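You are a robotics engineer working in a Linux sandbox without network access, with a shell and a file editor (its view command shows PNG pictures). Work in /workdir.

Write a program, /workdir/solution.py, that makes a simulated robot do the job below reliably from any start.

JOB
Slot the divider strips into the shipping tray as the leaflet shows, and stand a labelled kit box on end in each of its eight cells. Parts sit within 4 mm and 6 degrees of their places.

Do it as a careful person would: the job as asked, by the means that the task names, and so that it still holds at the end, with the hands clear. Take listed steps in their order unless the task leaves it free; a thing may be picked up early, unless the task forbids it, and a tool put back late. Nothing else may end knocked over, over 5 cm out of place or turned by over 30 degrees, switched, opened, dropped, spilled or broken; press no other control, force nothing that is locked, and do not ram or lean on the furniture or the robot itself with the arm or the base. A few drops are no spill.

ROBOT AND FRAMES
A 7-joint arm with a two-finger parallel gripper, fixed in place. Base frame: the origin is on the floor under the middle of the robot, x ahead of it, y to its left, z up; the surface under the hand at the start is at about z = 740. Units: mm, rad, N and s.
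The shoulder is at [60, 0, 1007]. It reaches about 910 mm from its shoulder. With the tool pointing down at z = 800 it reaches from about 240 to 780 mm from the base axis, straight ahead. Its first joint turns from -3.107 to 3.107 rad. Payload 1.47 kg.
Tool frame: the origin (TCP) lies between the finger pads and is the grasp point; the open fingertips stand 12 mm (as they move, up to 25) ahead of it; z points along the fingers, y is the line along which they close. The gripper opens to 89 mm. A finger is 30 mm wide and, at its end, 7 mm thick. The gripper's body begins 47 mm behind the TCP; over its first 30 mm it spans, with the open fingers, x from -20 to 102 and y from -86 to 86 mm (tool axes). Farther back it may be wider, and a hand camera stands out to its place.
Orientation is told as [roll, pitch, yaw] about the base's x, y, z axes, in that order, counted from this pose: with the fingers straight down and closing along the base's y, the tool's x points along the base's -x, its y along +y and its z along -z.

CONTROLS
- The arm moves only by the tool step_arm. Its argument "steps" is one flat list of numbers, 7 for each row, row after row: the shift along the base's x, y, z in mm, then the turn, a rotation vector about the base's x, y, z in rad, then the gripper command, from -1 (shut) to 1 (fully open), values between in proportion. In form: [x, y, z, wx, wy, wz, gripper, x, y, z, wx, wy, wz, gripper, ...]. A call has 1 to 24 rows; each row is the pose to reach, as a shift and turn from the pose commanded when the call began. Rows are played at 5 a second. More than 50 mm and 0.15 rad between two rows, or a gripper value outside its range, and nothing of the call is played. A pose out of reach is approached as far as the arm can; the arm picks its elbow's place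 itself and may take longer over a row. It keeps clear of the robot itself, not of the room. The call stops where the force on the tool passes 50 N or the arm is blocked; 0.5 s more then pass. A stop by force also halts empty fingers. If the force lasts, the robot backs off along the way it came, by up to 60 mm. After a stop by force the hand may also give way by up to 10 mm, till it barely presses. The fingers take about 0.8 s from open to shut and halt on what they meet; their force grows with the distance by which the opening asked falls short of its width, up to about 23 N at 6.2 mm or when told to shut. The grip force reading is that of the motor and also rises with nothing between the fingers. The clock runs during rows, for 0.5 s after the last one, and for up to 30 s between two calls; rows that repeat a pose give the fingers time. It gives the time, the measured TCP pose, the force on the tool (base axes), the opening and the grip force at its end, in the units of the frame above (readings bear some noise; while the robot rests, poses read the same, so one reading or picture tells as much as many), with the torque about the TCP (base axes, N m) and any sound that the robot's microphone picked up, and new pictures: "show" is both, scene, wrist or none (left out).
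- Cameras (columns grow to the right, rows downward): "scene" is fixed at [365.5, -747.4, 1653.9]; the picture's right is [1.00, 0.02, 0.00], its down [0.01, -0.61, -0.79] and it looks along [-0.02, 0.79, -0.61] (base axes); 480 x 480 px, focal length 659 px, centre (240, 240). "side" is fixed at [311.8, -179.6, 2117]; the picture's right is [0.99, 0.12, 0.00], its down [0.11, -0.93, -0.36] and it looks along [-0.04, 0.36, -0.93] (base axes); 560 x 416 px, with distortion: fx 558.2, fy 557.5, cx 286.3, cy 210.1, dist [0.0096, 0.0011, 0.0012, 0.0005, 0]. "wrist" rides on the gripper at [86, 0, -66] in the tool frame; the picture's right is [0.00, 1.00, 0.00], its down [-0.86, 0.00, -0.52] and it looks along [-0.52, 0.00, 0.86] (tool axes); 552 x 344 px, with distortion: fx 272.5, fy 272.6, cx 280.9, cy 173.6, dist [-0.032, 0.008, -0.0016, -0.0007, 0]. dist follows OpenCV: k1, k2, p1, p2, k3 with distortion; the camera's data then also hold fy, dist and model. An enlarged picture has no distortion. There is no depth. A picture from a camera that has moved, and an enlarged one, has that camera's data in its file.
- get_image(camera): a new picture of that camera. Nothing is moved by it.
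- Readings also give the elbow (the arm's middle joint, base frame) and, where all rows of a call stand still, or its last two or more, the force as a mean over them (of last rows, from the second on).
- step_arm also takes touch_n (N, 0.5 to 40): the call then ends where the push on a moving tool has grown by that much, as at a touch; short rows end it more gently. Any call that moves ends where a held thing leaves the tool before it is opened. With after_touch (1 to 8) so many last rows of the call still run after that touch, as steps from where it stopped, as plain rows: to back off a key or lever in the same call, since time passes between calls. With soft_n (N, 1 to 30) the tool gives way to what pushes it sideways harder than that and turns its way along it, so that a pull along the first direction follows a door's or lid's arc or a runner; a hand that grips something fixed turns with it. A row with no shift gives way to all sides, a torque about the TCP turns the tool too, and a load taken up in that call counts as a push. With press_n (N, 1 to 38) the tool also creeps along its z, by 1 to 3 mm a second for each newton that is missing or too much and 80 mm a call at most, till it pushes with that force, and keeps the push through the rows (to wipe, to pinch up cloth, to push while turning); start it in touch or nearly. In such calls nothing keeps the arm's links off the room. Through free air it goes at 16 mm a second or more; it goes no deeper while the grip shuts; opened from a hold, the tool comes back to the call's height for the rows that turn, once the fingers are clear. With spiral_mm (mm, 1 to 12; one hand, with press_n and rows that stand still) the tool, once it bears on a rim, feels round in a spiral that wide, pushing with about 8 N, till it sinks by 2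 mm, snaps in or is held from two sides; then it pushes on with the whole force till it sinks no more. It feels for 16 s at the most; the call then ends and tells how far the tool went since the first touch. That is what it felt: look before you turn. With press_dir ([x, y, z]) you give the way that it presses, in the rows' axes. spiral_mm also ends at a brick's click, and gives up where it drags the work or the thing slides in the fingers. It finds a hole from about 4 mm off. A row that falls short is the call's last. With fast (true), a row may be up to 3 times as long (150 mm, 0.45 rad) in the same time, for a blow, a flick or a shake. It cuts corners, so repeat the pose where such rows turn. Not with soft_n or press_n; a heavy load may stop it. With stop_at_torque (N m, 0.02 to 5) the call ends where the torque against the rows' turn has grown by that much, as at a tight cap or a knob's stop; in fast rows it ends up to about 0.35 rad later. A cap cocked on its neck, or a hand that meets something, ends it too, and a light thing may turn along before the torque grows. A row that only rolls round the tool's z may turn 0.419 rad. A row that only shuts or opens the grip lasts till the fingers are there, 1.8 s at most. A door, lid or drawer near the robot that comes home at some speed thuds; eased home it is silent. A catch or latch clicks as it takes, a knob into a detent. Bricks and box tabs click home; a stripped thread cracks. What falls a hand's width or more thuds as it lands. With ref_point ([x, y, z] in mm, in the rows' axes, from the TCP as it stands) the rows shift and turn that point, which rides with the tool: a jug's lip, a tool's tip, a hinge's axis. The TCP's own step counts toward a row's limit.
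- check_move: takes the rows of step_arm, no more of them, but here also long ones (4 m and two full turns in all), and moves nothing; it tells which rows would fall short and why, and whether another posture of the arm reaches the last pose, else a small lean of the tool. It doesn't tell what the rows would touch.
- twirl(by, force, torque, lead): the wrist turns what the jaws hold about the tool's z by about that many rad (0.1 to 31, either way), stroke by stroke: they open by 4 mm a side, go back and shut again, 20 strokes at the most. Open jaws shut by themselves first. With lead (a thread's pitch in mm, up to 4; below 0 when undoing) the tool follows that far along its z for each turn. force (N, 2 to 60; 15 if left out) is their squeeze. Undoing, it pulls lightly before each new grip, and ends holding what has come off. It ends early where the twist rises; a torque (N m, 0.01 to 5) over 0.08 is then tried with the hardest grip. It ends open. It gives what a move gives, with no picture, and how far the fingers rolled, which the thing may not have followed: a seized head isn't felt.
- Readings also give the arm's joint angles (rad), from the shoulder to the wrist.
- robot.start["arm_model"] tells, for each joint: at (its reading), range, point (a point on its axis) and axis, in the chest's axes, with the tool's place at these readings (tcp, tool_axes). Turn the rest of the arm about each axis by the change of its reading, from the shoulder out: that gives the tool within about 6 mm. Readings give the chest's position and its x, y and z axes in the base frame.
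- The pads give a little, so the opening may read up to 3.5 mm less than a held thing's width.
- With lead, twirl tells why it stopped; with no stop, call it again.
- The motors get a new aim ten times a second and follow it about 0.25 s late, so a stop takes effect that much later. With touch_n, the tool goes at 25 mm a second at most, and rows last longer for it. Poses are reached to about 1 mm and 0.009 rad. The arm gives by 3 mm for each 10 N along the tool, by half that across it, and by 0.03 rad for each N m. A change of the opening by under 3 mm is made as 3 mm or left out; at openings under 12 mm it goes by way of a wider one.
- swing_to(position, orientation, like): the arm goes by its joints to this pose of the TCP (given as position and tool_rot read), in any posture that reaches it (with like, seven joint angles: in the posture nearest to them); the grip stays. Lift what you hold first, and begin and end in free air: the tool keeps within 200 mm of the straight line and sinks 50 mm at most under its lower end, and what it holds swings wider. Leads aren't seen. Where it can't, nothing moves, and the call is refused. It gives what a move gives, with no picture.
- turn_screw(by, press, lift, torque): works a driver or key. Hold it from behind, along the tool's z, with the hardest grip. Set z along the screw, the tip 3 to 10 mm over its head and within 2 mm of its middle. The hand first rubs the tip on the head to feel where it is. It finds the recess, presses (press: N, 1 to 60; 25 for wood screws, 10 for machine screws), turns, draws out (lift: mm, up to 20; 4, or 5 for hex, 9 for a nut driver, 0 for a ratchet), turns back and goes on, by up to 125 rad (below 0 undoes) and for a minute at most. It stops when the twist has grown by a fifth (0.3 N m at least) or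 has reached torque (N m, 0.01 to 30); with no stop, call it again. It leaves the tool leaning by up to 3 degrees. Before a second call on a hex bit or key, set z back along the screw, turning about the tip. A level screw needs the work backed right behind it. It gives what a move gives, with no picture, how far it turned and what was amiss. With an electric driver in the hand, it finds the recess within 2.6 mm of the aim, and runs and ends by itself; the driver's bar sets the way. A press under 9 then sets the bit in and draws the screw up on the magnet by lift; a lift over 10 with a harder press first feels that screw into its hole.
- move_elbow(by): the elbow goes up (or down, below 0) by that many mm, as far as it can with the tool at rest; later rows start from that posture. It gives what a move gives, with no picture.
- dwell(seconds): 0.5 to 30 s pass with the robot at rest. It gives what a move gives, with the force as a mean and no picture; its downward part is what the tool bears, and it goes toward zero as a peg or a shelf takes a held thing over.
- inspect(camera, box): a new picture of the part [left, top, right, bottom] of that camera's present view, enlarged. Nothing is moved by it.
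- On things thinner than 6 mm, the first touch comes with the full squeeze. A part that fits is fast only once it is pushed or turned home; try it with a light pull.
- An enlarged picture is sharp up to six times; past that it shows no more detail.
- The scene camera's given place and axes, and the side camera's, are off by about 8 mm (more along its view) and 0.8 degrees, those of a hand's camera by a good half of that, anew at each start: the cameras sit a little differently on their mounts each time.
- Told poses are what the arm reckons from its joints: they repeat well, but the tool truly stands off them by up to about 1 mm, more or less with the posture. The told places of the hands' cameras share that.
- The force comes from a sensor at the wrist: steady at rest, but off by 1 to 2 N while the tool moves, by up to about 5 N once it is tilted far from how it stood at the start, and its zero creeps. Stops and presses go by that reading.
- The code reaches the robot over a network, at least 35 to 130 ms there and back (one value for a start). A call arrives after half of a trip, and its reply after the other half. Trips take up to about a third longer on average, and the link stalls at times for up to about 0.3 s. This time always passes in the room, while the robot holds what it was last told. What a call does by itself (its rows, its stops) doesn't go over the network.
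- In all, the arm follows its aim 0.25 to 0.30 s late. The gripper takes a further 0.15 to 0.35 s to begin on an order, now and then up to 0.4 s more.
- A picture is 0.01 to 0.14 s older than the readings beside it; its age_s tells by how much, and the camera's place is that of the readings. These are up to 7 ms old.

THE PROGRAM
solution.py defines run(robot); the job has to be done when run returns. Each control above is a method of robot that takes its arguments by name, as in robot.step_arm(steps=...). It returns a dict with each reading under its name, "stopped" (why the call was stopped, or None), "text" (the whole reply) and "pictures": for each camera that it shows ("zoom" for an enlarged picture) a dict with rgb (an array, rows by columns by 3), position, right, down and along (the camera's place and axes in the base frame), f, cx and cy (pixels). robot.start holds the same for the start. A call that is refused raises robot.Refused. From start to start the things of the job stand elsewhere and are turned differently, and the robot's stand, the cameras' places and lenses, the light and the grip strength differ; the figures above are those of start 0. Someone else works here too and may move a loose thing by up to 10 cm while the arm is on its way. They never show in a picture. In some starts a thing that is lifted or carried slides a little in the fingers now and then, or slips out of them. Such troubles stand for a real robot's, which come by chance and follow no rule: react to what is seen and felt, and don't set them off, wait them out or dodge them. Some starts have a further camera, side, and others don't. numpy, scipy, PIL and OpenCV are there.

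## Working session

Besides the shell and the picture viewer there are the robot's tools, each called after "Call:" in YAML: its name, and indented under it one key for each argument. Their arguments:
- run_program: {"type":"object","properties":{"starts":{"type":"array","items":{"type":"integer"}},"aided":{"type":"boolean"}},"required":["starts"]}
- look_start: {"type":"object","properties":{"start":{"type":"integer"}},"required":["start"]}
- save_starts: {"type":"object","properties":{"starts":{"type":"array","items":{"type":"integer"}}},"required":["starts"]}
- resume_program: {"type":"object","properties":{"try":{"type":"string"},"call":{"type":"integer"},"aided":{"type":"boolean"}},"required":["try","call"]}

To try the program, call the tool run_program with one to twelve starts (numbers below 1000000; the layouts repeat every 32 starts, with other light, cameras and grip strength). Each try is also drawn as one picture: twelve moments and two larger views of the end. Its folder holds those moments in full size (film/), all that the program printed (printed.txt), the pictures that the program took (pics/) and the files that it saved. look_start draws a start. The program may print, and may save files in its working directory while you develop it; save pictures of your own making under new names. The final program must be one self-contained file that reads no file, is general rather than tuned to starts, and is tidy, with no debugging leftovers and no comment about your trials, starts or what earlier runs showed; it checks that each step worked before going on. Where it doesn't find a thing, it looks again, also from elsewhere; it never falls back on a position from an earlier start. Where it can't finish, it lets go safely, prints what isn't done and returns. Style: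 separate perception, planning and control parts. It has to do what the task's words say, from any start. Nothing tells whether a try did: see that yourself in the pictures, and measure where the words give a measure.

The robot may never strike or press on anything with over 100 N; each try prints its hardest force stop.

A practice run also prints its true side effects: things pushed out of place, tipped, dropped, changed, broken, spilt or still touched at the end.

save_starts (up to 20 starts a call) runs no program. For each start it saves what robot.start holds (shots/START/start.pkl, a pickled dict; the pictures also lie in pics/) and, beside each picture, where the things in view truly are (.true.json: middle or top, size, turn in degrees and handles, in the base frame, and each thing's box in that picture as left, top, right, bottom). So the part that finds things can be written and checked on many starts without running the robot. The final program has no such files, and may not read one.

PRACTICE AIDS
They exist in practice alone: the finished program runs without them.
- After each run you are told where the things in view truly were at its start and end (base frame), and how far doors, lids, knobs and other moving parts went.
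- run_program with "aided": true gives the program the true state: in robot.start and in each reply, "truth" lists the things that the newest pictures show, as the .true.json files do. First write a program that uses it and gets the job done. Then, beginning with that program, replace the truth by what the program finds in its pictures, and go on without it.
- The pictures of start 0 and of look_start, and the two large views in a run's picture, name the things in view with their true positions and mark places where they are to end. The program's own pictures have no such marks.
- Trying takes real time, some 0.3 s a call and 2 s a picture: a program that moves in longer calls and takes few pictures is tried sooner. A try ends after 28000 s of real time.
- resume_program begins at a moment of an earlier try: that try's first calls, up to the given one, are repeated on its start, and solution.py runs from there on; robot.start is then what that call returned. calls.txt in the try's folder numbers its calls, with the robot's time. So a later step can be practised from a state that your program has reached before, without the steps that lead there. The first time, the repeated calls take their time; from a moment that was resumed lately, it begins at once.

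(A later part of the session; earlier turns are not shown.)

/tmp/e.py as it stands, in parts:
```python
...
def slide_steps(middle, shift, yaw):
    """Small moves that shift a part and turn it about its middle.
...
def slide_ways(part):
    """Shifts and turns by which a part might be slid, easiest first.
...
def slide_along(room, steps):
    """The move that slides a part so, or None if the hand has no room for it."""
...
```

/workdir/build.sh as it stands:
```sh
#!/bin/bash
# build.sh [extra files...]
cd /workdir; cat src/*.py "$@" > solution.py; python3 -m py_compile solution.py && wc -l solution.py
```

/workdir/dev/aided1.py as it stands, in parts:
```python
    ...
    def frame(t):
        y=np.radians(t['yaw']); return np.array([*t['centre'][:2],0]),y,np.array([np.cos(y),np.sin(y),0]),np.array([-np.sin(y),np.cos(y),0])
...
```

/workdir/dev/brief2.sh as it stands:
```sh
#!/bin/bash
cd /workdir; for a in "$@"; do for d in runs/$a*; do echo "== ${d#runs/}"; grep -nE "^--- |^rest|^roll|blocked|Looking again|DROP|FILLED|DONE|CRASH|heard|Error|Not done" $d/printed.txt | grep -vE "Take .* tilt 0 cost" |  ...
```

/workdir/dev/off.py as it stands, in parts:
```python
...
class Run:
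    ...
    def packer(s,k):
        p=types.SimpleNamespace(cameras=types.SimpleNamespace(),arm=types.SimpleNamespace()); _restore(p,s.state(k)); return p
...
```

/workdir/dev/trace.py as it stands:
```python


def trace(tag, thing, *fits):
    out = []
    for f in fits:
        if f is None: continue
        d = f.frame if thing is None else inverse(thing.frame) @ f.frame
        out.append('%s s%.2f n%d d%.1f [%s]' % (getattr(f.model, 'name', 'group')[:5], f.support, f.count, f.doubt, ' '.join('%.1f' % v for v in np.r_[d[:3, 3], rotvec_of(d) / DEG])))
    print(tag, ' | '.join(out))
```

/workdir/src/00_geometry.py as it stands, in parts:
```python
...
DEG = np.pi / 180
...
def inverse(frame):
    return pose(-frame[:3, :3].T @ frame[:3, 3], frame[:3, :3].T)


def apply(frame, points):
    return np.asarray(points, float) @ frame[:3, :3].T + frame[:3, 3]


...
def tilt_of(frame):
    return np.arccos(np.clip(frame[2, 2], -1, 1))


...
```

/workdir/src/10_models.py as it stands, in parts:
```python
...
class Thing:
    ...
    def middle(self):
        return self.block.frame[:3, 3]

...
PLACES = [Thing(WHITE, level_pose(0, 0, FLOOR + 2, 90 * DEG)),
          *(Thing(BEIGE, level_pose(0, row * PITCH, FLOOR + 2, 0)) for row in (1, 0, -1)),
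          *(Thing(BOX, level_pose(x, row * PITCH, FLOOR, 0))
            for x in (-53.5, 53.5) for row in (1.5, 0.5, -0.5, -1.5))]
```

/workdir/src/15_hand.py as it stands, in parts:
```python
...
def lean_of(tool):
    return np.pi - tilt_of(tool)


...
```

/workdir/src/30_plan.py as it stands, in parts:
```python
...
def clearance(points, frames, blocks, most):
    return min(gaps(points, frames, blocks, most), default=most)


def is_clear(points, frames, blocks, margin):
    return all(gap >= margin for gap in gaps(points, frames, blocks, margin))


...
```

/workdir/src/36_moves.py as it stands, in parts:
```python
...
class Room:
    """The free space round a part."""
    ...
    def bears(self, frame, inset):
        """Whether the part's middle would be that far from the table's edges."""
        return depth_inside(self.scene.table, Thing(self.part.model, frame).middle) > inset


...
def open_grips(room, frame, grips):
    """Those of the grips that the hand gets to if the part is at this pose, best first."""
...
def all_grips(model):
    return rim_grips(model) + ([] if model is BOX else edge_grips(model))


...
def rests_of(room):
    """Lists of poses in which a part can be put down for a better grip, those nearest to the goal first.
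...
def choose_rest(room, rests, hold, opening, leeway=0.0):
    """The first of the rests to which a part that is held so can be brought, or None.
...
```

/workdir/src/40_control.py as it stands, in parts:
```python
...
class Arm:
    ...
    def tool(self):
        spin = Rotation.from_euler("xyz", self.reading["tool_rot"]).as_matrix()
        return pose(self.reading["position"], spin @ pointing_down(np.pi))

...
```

Call:
run_program:
  starts: [100,101,102,103,104,105,106,107]
  aided: true

```text
start 100: the program ran to its end; ended at 862 s after 492 calls; force stops 0; side effects: none; picture: runs/060_start100/film.png
truly, at the start (base frame, mm): shipping tray middle [470.0, 316.0, 775.0], turned -42.0 degrees; white divider strip middle [591.0, 72.0, 789.0], turned -56.0 degrees; beige divider strip middle [640.0, 106.0, 789.0], turned -56.0 degrees; beige divider strip middle [690.0, 139.0, 789.0], turned -56.0 degrees; beige divider strip middle [739.0, 173.0, 789.0], turned -56.0 degrees; labelled kit box middle [267.0, 412.0, 815.0], turned -43.0 degrees; labelled kit box middle [330.0, 449.0, 815.0], turned -32.0 degrees; labelled kit box middle [378.0, 503.0, 815.0], turned -42.0 degrees; labelled kit box middle [460.0, 586.0, 815.0], turned -55.0 degrees; labelled kit box middle [144.0, 526.0, 815.0], turned -27.0 degrees; labelled kit box middle [204.0, 575.0, 815.0], turned -51.0 degrees; labelled kit box middle [280.0, 644.0, 815.0], turned -46.0 degrees; labelled kit box middle [354.0, 683.0, 815.0], turned 141.0 degrees
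truly, at the end (base frame, mm): shipping tray middle [471.0, 316.0, 775.0], turned -41.0 degrees; white divider strip middle [470.0, 315.0, 791.0], turned 48.0 degrees; beige divider strip middle [470.0, 316.0, 791.0], turned -42.0 degrees; beige divider strip middle [504.0, 353.0, 791.0], turned 139.0 degrees; beige divider strip middle [438.0, 278.0, 791.0], turned 139.0 degrees; labelled kit box middle [413.0, 332.0, 820.0], turned -42.0 degrees; labelled kit box middle [481.0, 408.0, 820.0], turned -41.0 degrees; labelled kit box middle [446.0, 369.0, 820.0], turned -41.0 degrees; labelled kit box middle [494.0, 262.0, 820.0], turned -42.0 degrees; labelled kit box middle [527.0, 298.0, 820.0], turned -41.0 degrees; labelled kit box middle [379.0, 295.0, 820.0], turned -41.0 degrees; labelled kit box middle [561.0, 337.0, 820.0], turned -41.0 degrees; labelled kit box middle [462.0, 224.0, 820.0], turned -42.0 degrees

start 101: the program ran to its end; ended at 822 s after 477 calls; force stops 0; side effects: none; picture: runs/060_start101/film.png
truly, at the start (base frame, mm): shipping tray middle [475.0, 311.0, 775.0], turned -52.0 degrees; white divider strip middle [647.0, 4.0, 789.0], turned -23.0 degrees; beige divider strip middle [671.0, 59.0, 789.0], turned -23.0 degrees; beige divider strip middle [695.0, 114.0, 789.0], turned -23.0 degrees; beige divider strip middle [718.0, 169.0, 789.0], turned -23.0 degrees; labelled kit box middle [225.0, 351.0, 815.0], turned -33.0 degrees; labelled kit box middle [293.0, 419.0, 815.0], turned -32.0 degrees; labelled kit box middle [344.0, 481.0, 815.0], turned -50.0 degrees; labelled kit box middle [398.0, 530.0, 815.0], turned -30.0 degrees; labelled kit box middle [144.0, 455.0, 815.0], turned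 -54.0 degrees; labelled kit box middle [207.0, 502.0, 815.0], turned -38.0 degrees; labelled kit box middle [217.0, 622.0, 815.0], turned -44.0 degrees; labelled kit box middle [395.0, 669.0, 815.0], turned -67.0 degrees
truly, at the end (base frame, mm): shipping tray middle [477.0, 313.0, 775.0], turned -52.0 degrees; white divider strip middle [477.0, 314.0, 791.0], turned -142.0 degrees; beige divider strip middle [437.0, 283.0, 791.0], turned -52.0 degrees; beige divider strip middle [516.0, 344.0, 791.0], turned -53.0 degrees; beige divider strip middle [477.0, 313.0, 791.0], turned -53.0 degrees; labelled kit box middle [570.0, 317.0, 820.0], turned -53.0 degrees; labelled kit box middle [426.0, 340.0, 820.0], turned -53.0 degrees; labelled kit box middle [504.0, 402.0, 820.0], turned -53.0 degrees; labelled kit box middle [466.0, 370.0, 820.0], turned -53.0 degrees; labelled kit box middle [490.0, 256.0, 820.0], turned -52.0 degrees; labelled kit box middle [384.0, 310.0, 820.0], turned -52.0 degrees; labelled kit box middle [529.0, 286.0, 820.0], turned -52.0 degrees; labelled kit box middle [449.0, 227.0, 820.0], turned -53.0 degrees; leaflet middle [720.0, 409.0, 873.0], turned -45.0 degrees

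start 102: the program ran to its end; ended at 526 s after 249 calls; force stops 0; side effects: none; picture: runs/060_start102/film.png
truly, at the start (base frame, mm): shipping tray middle [536.0, 257.0, 775.0], turned -47.0 degrees; white divider strip middle [607.0, -2.0, 789.0], turned -67.0 degrees; beige divider strip middle [662.0, 22.0, 789.0], turned -67.0 degrees; beige divider strip middle [717.0, 45.0, 789.0], turned -67.0 degrees; beige divider strip middle [772.0, 69.0, 789.0], turned -67.0 degrees; labelled kit box middle [299.0, 322.0, 815.0], turned -40.0 degrees; labelled kit box middle [362.0, 365.0, 815.0], turned -41.0 degrees; labelled kit box middle [409.0, 429.0, 815.0], turned -43.0 degrees; labelled kit box middle [558.0, 485.0, 815.0], turned -59.0 degrees; labelled kit box middle [167.0, 399.0, 815.0], turned -51.0 degrees; labelled kit box middle [232.0, 457.0, 815.0], turned -32.0 degrees; labelled kit box middle [292.0, 531.0, 815.0], turned -60.0 degrees; labelled kit box middle [394.0, 620.0, 815.0], turned 18.0 degrees; strip holder middle [689.0, 34.0, 751.0], turned -67.0 degrees
truly, at the end (base frame, mm): shipping tray middle [538.0, 258.0, 775.0], turned -48.0 degrees; white divider strip middle [538.0, 258.0, 791.0], turned 42.0 degrees; beige divider strip middle [538.0, 257.0, 791.0], turned -48.0 degrees; beige divider strip middle [702.0, 263.0, 781.0], turned -47.0 degrees; beige divider strip middle [575.0, 292.0, 791.0], turned -48.0 degrees; labelled kit box middle [299.0, 322.0, 815.0], turned -39.0 degrees; labelled kit box middle [362.0, 365.0, 815.0], turned -41.0 degrees; labelled kit box middle [409.0, 429.0, 815.0], turned -43.0 degrees; labelled kit box middle [558.0, 485.0, 815.0], turned -59.0 degrees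; labelled kit box middle [167.0, 399.0, 815.0], turned -51.0 degrees; labelled kit box middle [232.0, 457.0, 815.0], turned -32.0 degrees; labelled kit box middle [292.0, 531.0, 815.0], turned -60.0 degrees; labelled kit box middle [394.0, 620.0, 815.0], turned 18.0 degrees

start 103: the program ran to its end; ended at 1362 s after 733 calls; force stops 0; side effects: none; picture: runs/060_start103/film.png
truly, at the start (base frame, mm): shipping tray middle [450.0, 303.0, 775.0], turned -46.0 degrees; white divider strip middle [593.0, 3.0, 789.0], turned -51.0 degrees; beige divider strip middle [640.0, 41.0, 789.0], turned -51.0 degrees; beige divider strip middle [686.0, 79.0, 789.0], turned -51.0 degrees; beige divider strip middle [733.0, 116.0, 789.0], turned -51.0 degrees; labelled kit box middle [211.0, 355.0, 815.0], turned -45.0 degrees; labelled kit box middle [264.0, 432.0, 815.0], turned -44.0 degrees; labelled kit box middle [337.0, 460.0, 815.0], turned -36.0 degrees; labelled kit box middle [423.0, 574.0, 815.0], turned -31.0 degrees; labelled kit box middle [115.0, 465.0, 815.0], turned -26.0 degrees; labelled kit box middle [188.0, 527.0, 815.0], turned -45.0 degrees; labelled kit box middle [253.0, 596.0, 815.0], turned -52.0 degrees; labelled kit box middle [346.0, 683.0, 815.0], turned 45.0 degrees; strip holder middle [663.0, 60.0, 751.0], turned -51.0 degrees
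truly, at the end (base frame, mm): shipping tray middle [451.0, 303.0, 775.0], turned -46.0 degrees; white divider strip middle [452.0, 303.0, 791.0], turned 44.0 degrees; beige divider strip middle [451.0, 303.0, 791.0], turned -46.0 degrees; beige divider strip middle [487.0, 338.0, 791.0], turned -46.0 degrees; beige divider strip middle [415.0, 268.0, 791.0], turned -46.0 degrees; labelled kit box middle [507.0, 281.0, 820.0], turned -47.0 degrees; labelled kit box middle [434.0, 359.0, 820.0], turned -46.0 degrees; labelled kit box middle [471.0, 393.0, 820.0], turned -46.0 degrees; labelled kit box middle [543.0, 316.0, 820.0], turned -46.0 degrees; labelled kit box middle [433.0, 212.0, 820.0], turned -46.0 degrees; labelled kit box middle [396.0, 324.0, 820.0], turned -46.0 degrees; labelled kit box middle [360.0, 289.0, 820.0], turned -47.0 degrees; labelled kit box middle [470.0, 246.0, 820.0], turned -46.0 degrees; leaflet middle [711.0, 399.0, 873.0], turned -45.0 degrees

start 104: the program ran to its end; ended at 1004 s after 557 calls; force stops 0; side effects: none; picture: runs/060_start104/film.png
truly, at the start (base frame, mm): shipping tray middle [537.0, 337.0, 775.0], turned -44.0 degrees; white divider strip middle [597.0, 57.0, 789.0], turned -55.0 degrees; beige divider strip middle [646.0, 91.0, 789.0], turned -55.0 degrees; beige divider strip middle [695.0, 125.0, 789.0], turned -55.0 degrees; beige divider strip middle [745.0, 159.0, 789.0], turned -55.0 degrees; labelled kit box middle [279.0, 360.0, 815.0], turned -49.0 degrees; labelled kit box middle [346.0, 411.0, 815.0], turned -32.0 degrees; labelled kit box middle [406.0, 478.0, 815.0], turned -34.0 degrees; labelled kit box middle [475.0, 563.0, 815.0], turned -19.0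 degrees; labelled kit box middle [192.0, 487.0, 815.0], turned -58.0 degrees; labelled kit box middle [234.0, 558.0, 815.0], turned -47.0 degrees; labelled kit box middle [297.0, 594.0, 815.0], turned -51.0 degrees; labelled kit box middle [442.0, 708.0, 815.0], turned -76.0 degrees
truly, at the end (base frame, mm): shipping tray middle [537.0, 336.0, 775.0], turned -44.0 degrees; white divider strip middle [538.0, 336.0, 791.0], turned 46.0 degrees; beige divider strip middle [502.0, 300.0, 791.0], turned -44.0 degrees; beige divider strip middle [538.0, 336.0, 791.0], turned -44.0 degrees; beige divider strip middle [572.0, 372.0, 791.0], turned 136.0 degrees; labelled kit box middle [628.0, 352.0, 820.0], turned -44.0 degrees; labelled kit box middle [518.0, 392.0, 820.0], turned -44.0 degrees; labelled kit box middle [551.0, 428.0, 820.0], turned -44.0 degrees; labelled kit box middle [482.0, 357.0, 820.0], turned -44.0 degrees; labelled kit box middle [594.0, 317.0, 820.0], turned -45.0 degrees; labelled kit box middle [903.0, 133.0, 789.0], turned -34.0 degrees; labelled kit box middle [446.0, 320.0, 820.0], turned -45.0 degrees; labelled kit box middle [558.0, 282.0, 820.0], turned -44.0 degrees

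start 105: the program ran to its end; ended at 892 s after 510 calls; force stops 0; side effects: none; picture: runs/060_start105/film.png
truly, at the start (base frame, mm): shipping tray middle [495.0, 270.0, 775.0], turned -47.0 degrees; white divider strip middle [647.0, -30.0, 789.0], turned -15.0 degrees; beige divider strip middle [663.0, 28.0, 789.0], turned -15.0 degrees; beige divider strip middle [678.0, 85.0, 789.0], turned -15.0 degrees; beige divider strip middle [694.0, 143.0, 789.0], turned -15.0 degrees; labelled kit box middle [233.0, 321.0, 815.0], turned -38.0 degrees; labelled kit box middle [333.0, 390.0, 815.0], turned -42.0 degrees; labelled kit box middle [378.0, 457.0, 815.0], turned -49.0 degrees; labelled kit box middle [476.0, 538.0, 815.0], turned -55.0 degrees; labelled kit box middle [153.0, 443.0, 815.0], turned -20.0 degrees; labelled kit box middle [213.0, 502.0, 815.0], turned -51.0 degrees; labelled kit box middle [322.0, 569.0, 815.0], turned -28.0 degrees; labelled kit box middle [378.0, 677.0, 815.0], turned 160.0 degrees; leaflet middle [739.0, 381.0, 873.0], turned -47.0 degrees; strip holder middle [670.0, 57.0, 751.0], turned -15.0 degrees
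truly, at the end (base frame, mm): shipping tray middle [495.0, 270.0, 775.0], turned -47.0 degrees; white divider strip middle [495.0, 270.0, 791.0], turned 43.0 degrees; beige divider strip middle [458.0, 236.0, 791.0], turned -47.0 degrees; beige divider strip middle [495.0, 271.0, 791.0], turned 133.0 degrees; beige divider strip middle [532.0, 304.0, 791.0], turned -47.0 degrees; labelled kit box middle [549.0, 247.0, 820.0], turned -46.0 degrees; labelled kit box middle [477.0, 327.0, 820.0], turned -48.0 degrees; labelled kit box middle [514.0, 361.0, 820.0], turned -48.0 degrees; labelled kit box middle [404.0, 259.0, 820.0], turned -48.0 degrees; labelled kit box middle [515.0, 214.0, 820.0], turned -47.0 degrees; labelled kit box middle [587.0, 281.0, 820.0], turned -47.0 degrees; labelled kit box middle [439.0, 293.0, 820.0], turned -48.0 degrees; labelled kit box middle [474.0, 179.0, 820.0], turned -47.0 degrees; leaflet middle [740.0, 382.0, 873.0], turned -47.0 degrees

start 106: the program ran to its end; ended at 872 s after 524 calls; force stops 0; side effects: none; picture: runs/060_start106/film.png
truly, at the start (base frame, mm): shipping tray middle [518.0, 324.0, 775.0], turned -51.0 degrees; white divider strip middle [602.0, 75.0, 789.0], turned -73.0 degrees; beige divider strip middle [660.0, 92.0, 789.0], turned -73.0 degrees; beige divider strip middle [717.0, 110.0, 789.0], turned -73.0 degrees; beige divider strip middle [775.0, 127.0, 789.0], turned -73.0 degrees; labelled kit box middle [260.0, 376.0, 815.0], turned -41.0 degrees; labelled kit box middle [312.0, 455.0, 815.0], turned -56.0 degrees; labelled kit box middle [365.0, 537.0, 815.0], turned -37.0 degrees; labelled kit box middle [477.0, 627.0, 815.0], turned -42.0 degrees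; labelled kit box middle [167.0, 480.0, 815.0], turned -28.0 degrees; labelled kit box middle [239.0, 553.0, 815.0], turned -35.0 degrees; labelled kit box middle [271.0, 621.0, 815.0], turned -45.0 degrees; labelled kit box middle [305.0, 678.0, 815.0], turned -45.0 degrees
truly, at the end (base frame, mm): shipping tray middle [518.0, 323.0, 775.0], turned -51.0 degrees; white divider strip middle [518.0, 324.0, 791.0], turned 39.0 degrees; beige divider strip middle [557.0, 355.0, 791.0], turned -51.0 degrees; beige divider strip middle [518.0, 324.0, 791.0], turned -51.0 degrees; beige divider strip middle [480.0, 292.0, 791.0], turned -51.0 degrees; labelled kit box middle [427.0, 318.0, 820.0], turned -50.0 degrees; labelled kit box middle [506.0, 381.0, 820.0], turned -51.0 degrees; labelled kit box middle [543.0, 413.0, 820.0], turned -51.0 degrees; labelled kit box middle [493.0, 235.0, 820.0], turned -52.0 degrees; labelled kit box middle [572.0, 298.0, 820.0], turned -51.0 degrees; labelled kit box middle [465.0, 348.0, 820.0], turned -50.0 degrees; labelled kit box middle [611.0, 330.0, 820.0], turned -51.0 degrees; labelled kit box middle [532.0, 265.0, 820.0], turned -52.0 degrees

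start 107: the program ran to its end; ended at 1316 s after 735 calls; force stops 0; side effects: none; picture: runs/060_start107/film.png
truly, at the start (base frame, mm): shipping tray middle [426.0, 284.0, 775.0], turned -45.0 degrees; white divider strip middle [513.0, 27.0, 789.0], turned -54.0 degrees; beige divider strip middle [561.0, 63.0, 789.0], turned -54.0 degrees; beige divider strip middle [610.0, 98.0, 789.0], turned -54.0 degrees; beige divider strip middle [658.0, 133.0, 789.0], turned -54.0 degrees; labelled kit box middle [202.0, 329.0, 815.0], turned -26.0 degrees; labelled kit box middle [245.0, 389.0, 815.0], turned -45.0 degrees; labelled kit box middle [301.0, 418.0, 815.0], turned -45.0 degrees; labelled kit box middle [422.0, 531.0, 815.0], turned -35.0 degrees; labelled kit box middle [83.0, 413.0, 815.0], turned -35.0 degrees; labelled kit box middle [113.0, 514.0, 815.0], turned -18.0 degrees; labelled kit box middle [211.0, 586.0, 815.0], turned -25.0 degrees; labelled kit box middle [368.0, 653.0, 815.0], turned -39.0 degrees; leaflet middle [668.0, 364.0, 873.0], turned -46.0 degrees; strip holder middle [586.0, 80.0, 751.0], turned -54.0 degrees
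truly, at the end (base frame, mm): shipping tray middle [428.0, 283.0, 775.0], turned -45.0 degrees; white divider strip middle [427.0, 283.0, 791.0], turned 45.0 degrees; beige divider strip middle [392.0, 247.0, 791.0], turned -45.0 degrees; beige divider strip middle [463.0, 319.0, 791.0], turned -45.0 degrees; beige divider strip middle [428.0, 283.0, 791.0], turned 135.0 degrees; labelled kit box middle [444.0, 374.0, 820.0], turned -45.0 degrees; labelled kit box middle [414.0, 191.0, 820.0], turned -45.0 degrees; labelled kit box middle [338.0, 269.0, 820.0], turned -45.0 degrees; labelled kit box middle [406.0, 338.0, 820.0], turned -45.0 degrees; labelled kit box middle [485.0, 264.0, 820.0], turned -45.0 degrees; labelled kit box middle [520.0, 299.0, 820.0], turned -45.0 degrees; labelled kit box middle [372.0, 305.0, 820.0], turned -45.0 degrees; labelled kit box middle [448.0, 225.0, 820.0], turned -44.0 degrees; leaflet middle [668.0, 364.0, 873.0], turned -46.0 degrees; strip holder middle [586.0, 80.0, 751.0], turned -54.0 degrees
```

```bash
cd /workdir; dev/brief2.sh 060 | grep -v ":roll" | cut -c1-125
```

```text
== 060_start100
1:DROP plan 1 2.8
2:DROP plan 11 4.6
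94:DROP at call 73 [280.7   14.2  117.46]
95:Looking again: the held thing left the tool (emulated).
136:--- place 1 Take [692.81 135.23 789.17] tilt 1 cost 0 open 20.0 depth None lean 1 
466:rest [355.51 585.18 740.  ] tilt 0 lean 8 
470:DROP at call 425 [-289.33  156.85   24.2 ]
471:Looking again: the held thing left the tool (emulated).
534:DONE
== 060_start101
1:DROP plan 0 2.8
2:DROP plan 6 3.7
57:DROP at call 38 [348.61 -55.01 122.25]
58:Looking again: the held thing left the tool (emulated).
102:--- place 0 Take [649.9    2.27 788.97] tilt 1 cost 0 open 20.0 depth None lean 1 
308:DROP at call 264 [-204.48    7.46   85.2 ]
309:Looking again: the held thing left the tool (emulated).
526:DONE
== 060_start102
1:DROP plan 1 6.3
2:DROP plan 8 9.3
89:DROP at call 68 [ 19.15  50.26 116.96]
90:Looking again: the held thing left the tool (emulated).
143:Looking again: the arm stopped in row 12: the held thing left the tool; the commanded pose is now the measured one.
185:--- place 1 Take [744.3  107.45 800.07] tilt 90 cost 68 open 89.0 depth 10 lean 19 
194:rest [269.5  344.53 892.  ] tilt 90 lean 0 
204:--- place 1 Take [303.57 316.92 892.  ] tilt 90 cost 12 open 26.0 depth None lean 90 
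265:Looking again: no beige strip is there to be taken.
297:Looking again: no beige strip is there to be taken.
300:NOT DONE
== 060_start103
1:DROP plan 3 3.4
2:DROP plan 10 7.5
57:Looking again: the arm stopped in row 19: the held thing left the tool; the commanded pose is now the measured one.
105:--- place 0 Take [446.25 296.93 822.15] tilt 20 cost 12 open 26.0 depth None lean 20 
208:  #168 t304 [694.5, 141.2, 932.3] heard: thud
210:DROP at call 169 [254.44  66.48 116.11]
211:Looking again: the held thing left the tool (emulated).
245:--- place 3 Take [695.95  93.04 764.47] tilt 90 cost 105 open 89.0 depth 1 lean 0 
258:rest [191.79 388.15 892.  ] tilt 90 lean 0 
268:--- place 3 Take [213.98 349.44 892.  ] tilt 90 cost 16 open 26.0 depth None lean 90 
373:  #323 t584 [362.6, 392.3, 1059.3] heard: thud
374:Looking again: the arm stopped in row 5: the held thing left the tool; the commanded pose is now the measured one.
537:  #484 t852 [369.3, 411.5, 1057.0] heard: thud
539:DROP at call 485 [-134.11   16.2   177.41]
540:Looking again: the held thing left the tool (emulated).
580:  #527 t947 [336.8, 620.9, 1065.9] heard: thud
581:Looking again: the arm stopped in row 9: the held thing left the tool; the commanded pose is now the measured one.
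647:--- place 11 Slide [426.09 539.94 761.1 ] tilt 90 
685:--- place 11 Roll [376.24 533.23 761.77] tilt 90 
730:--- place 11 Take [294.87 547.89 789.4 ] tilt 90 cost 46 open 64.0 depth None lean 15 
737:rest [294.76 548.43 740.  ] tilt 0 lean 75 
785:DONE
== 060_start104
1:DROP plan 3 6.0
2:DROP plan 9 9.3
143:DROP at call 121 [  5.33 -49.92 116.63]
144:Looking again: the held thing left the tool (emulated).
182:--- place 3 Take [534.61 267.84 843.66] tilt 10 cost 12 open 26.0 depth None lean 10 
399:  #363 t599 [594.6, 315.8, 1058.7] heard: thud
401:DROP at call 364 [ 53.92  24.43 177.34]
402:Looking again: the held thing left the tool (emulated).
508:rest [293.93 609.44 740.  ] tilt 0 lean 28 
552:Looking again: no kit box is there to be taken.
592:Looking again: no kit box is there to be taken.
595:NOT DONE
== 060_start105
1:DROP plan 2 5.1
2:DROP plan 10 3.8
124:DROP at call 103 [137.43  18.83 116.4 ]
125:Looking again: the held thing left the tool (emulated).
162:--- place 2 Take [698.9  159.88 783.82] tilt 88 cost 74 open 89.0 depth 16 lean 16 
172:rest [228.24 358.7  892.  ] tilt 90 lean 3 
183:--- place 2 Take [233.44 314.25 892.  ] tilt 90 cost 26 open 26.0 depth None lean 90 
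450:DROP at call 414 [-209.11   11.11   84.85]
451:Looking again: the held thing left the tool (emulated).
544:DONE
== 060_start106
1:DROP plan 2 4.7
2:DROP plan 9 6.7
122:DROP at call 100 [191.87  30.5  117.72]
123:Looking again: the held thing left the tool (emulated).
160:--- place 2 Take [704.75 132.25 806.47] tilt 1 cost 0 open 20.0 depth None lean 1 
416:  #380 t635 [396.5, 492.1, 1058.6] heard: thud
418:DROP at call 381 [-206.67   11.66  176.47]
419:Looking again: the held thing left the tool (emulated).
520:rest [332.4  584.01 740.  ] tilt 0 lean 3 
560:DONE
== 060_start107
1:DROP plan 2 3.0
2:DROP plan 8 7.2
124:DROP at call 102 [268.73  57.01 116.55]
125:Looking again: the held thing left the tool (emulated).
466:  #428 t705 [381.9, 396.7, 1058.2] heard: thud
468:DROP at call 429 [-113.77   47.06  176.72]
469:Looking again: the held thing left the tool (emulated).
563:rest [317.77 603.3  740.  ] tilt 0 lean 20 
605:--- place 11 Slide [232.03 326.97 761.23] tilt 90 
645:--- place 11 Roll [293.5  501.38 761.26] tilt 90 
691:--- place 11 Take [217.87 471.69 789.09] tilt 90 cost 43 open 64.0 depth None lean 15 
698:rest [217.9  472.66 740.  ] tilt 0 lean 75 
707:Looking again: the kit box wasn't seen where it was put down.
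770:DONE
```

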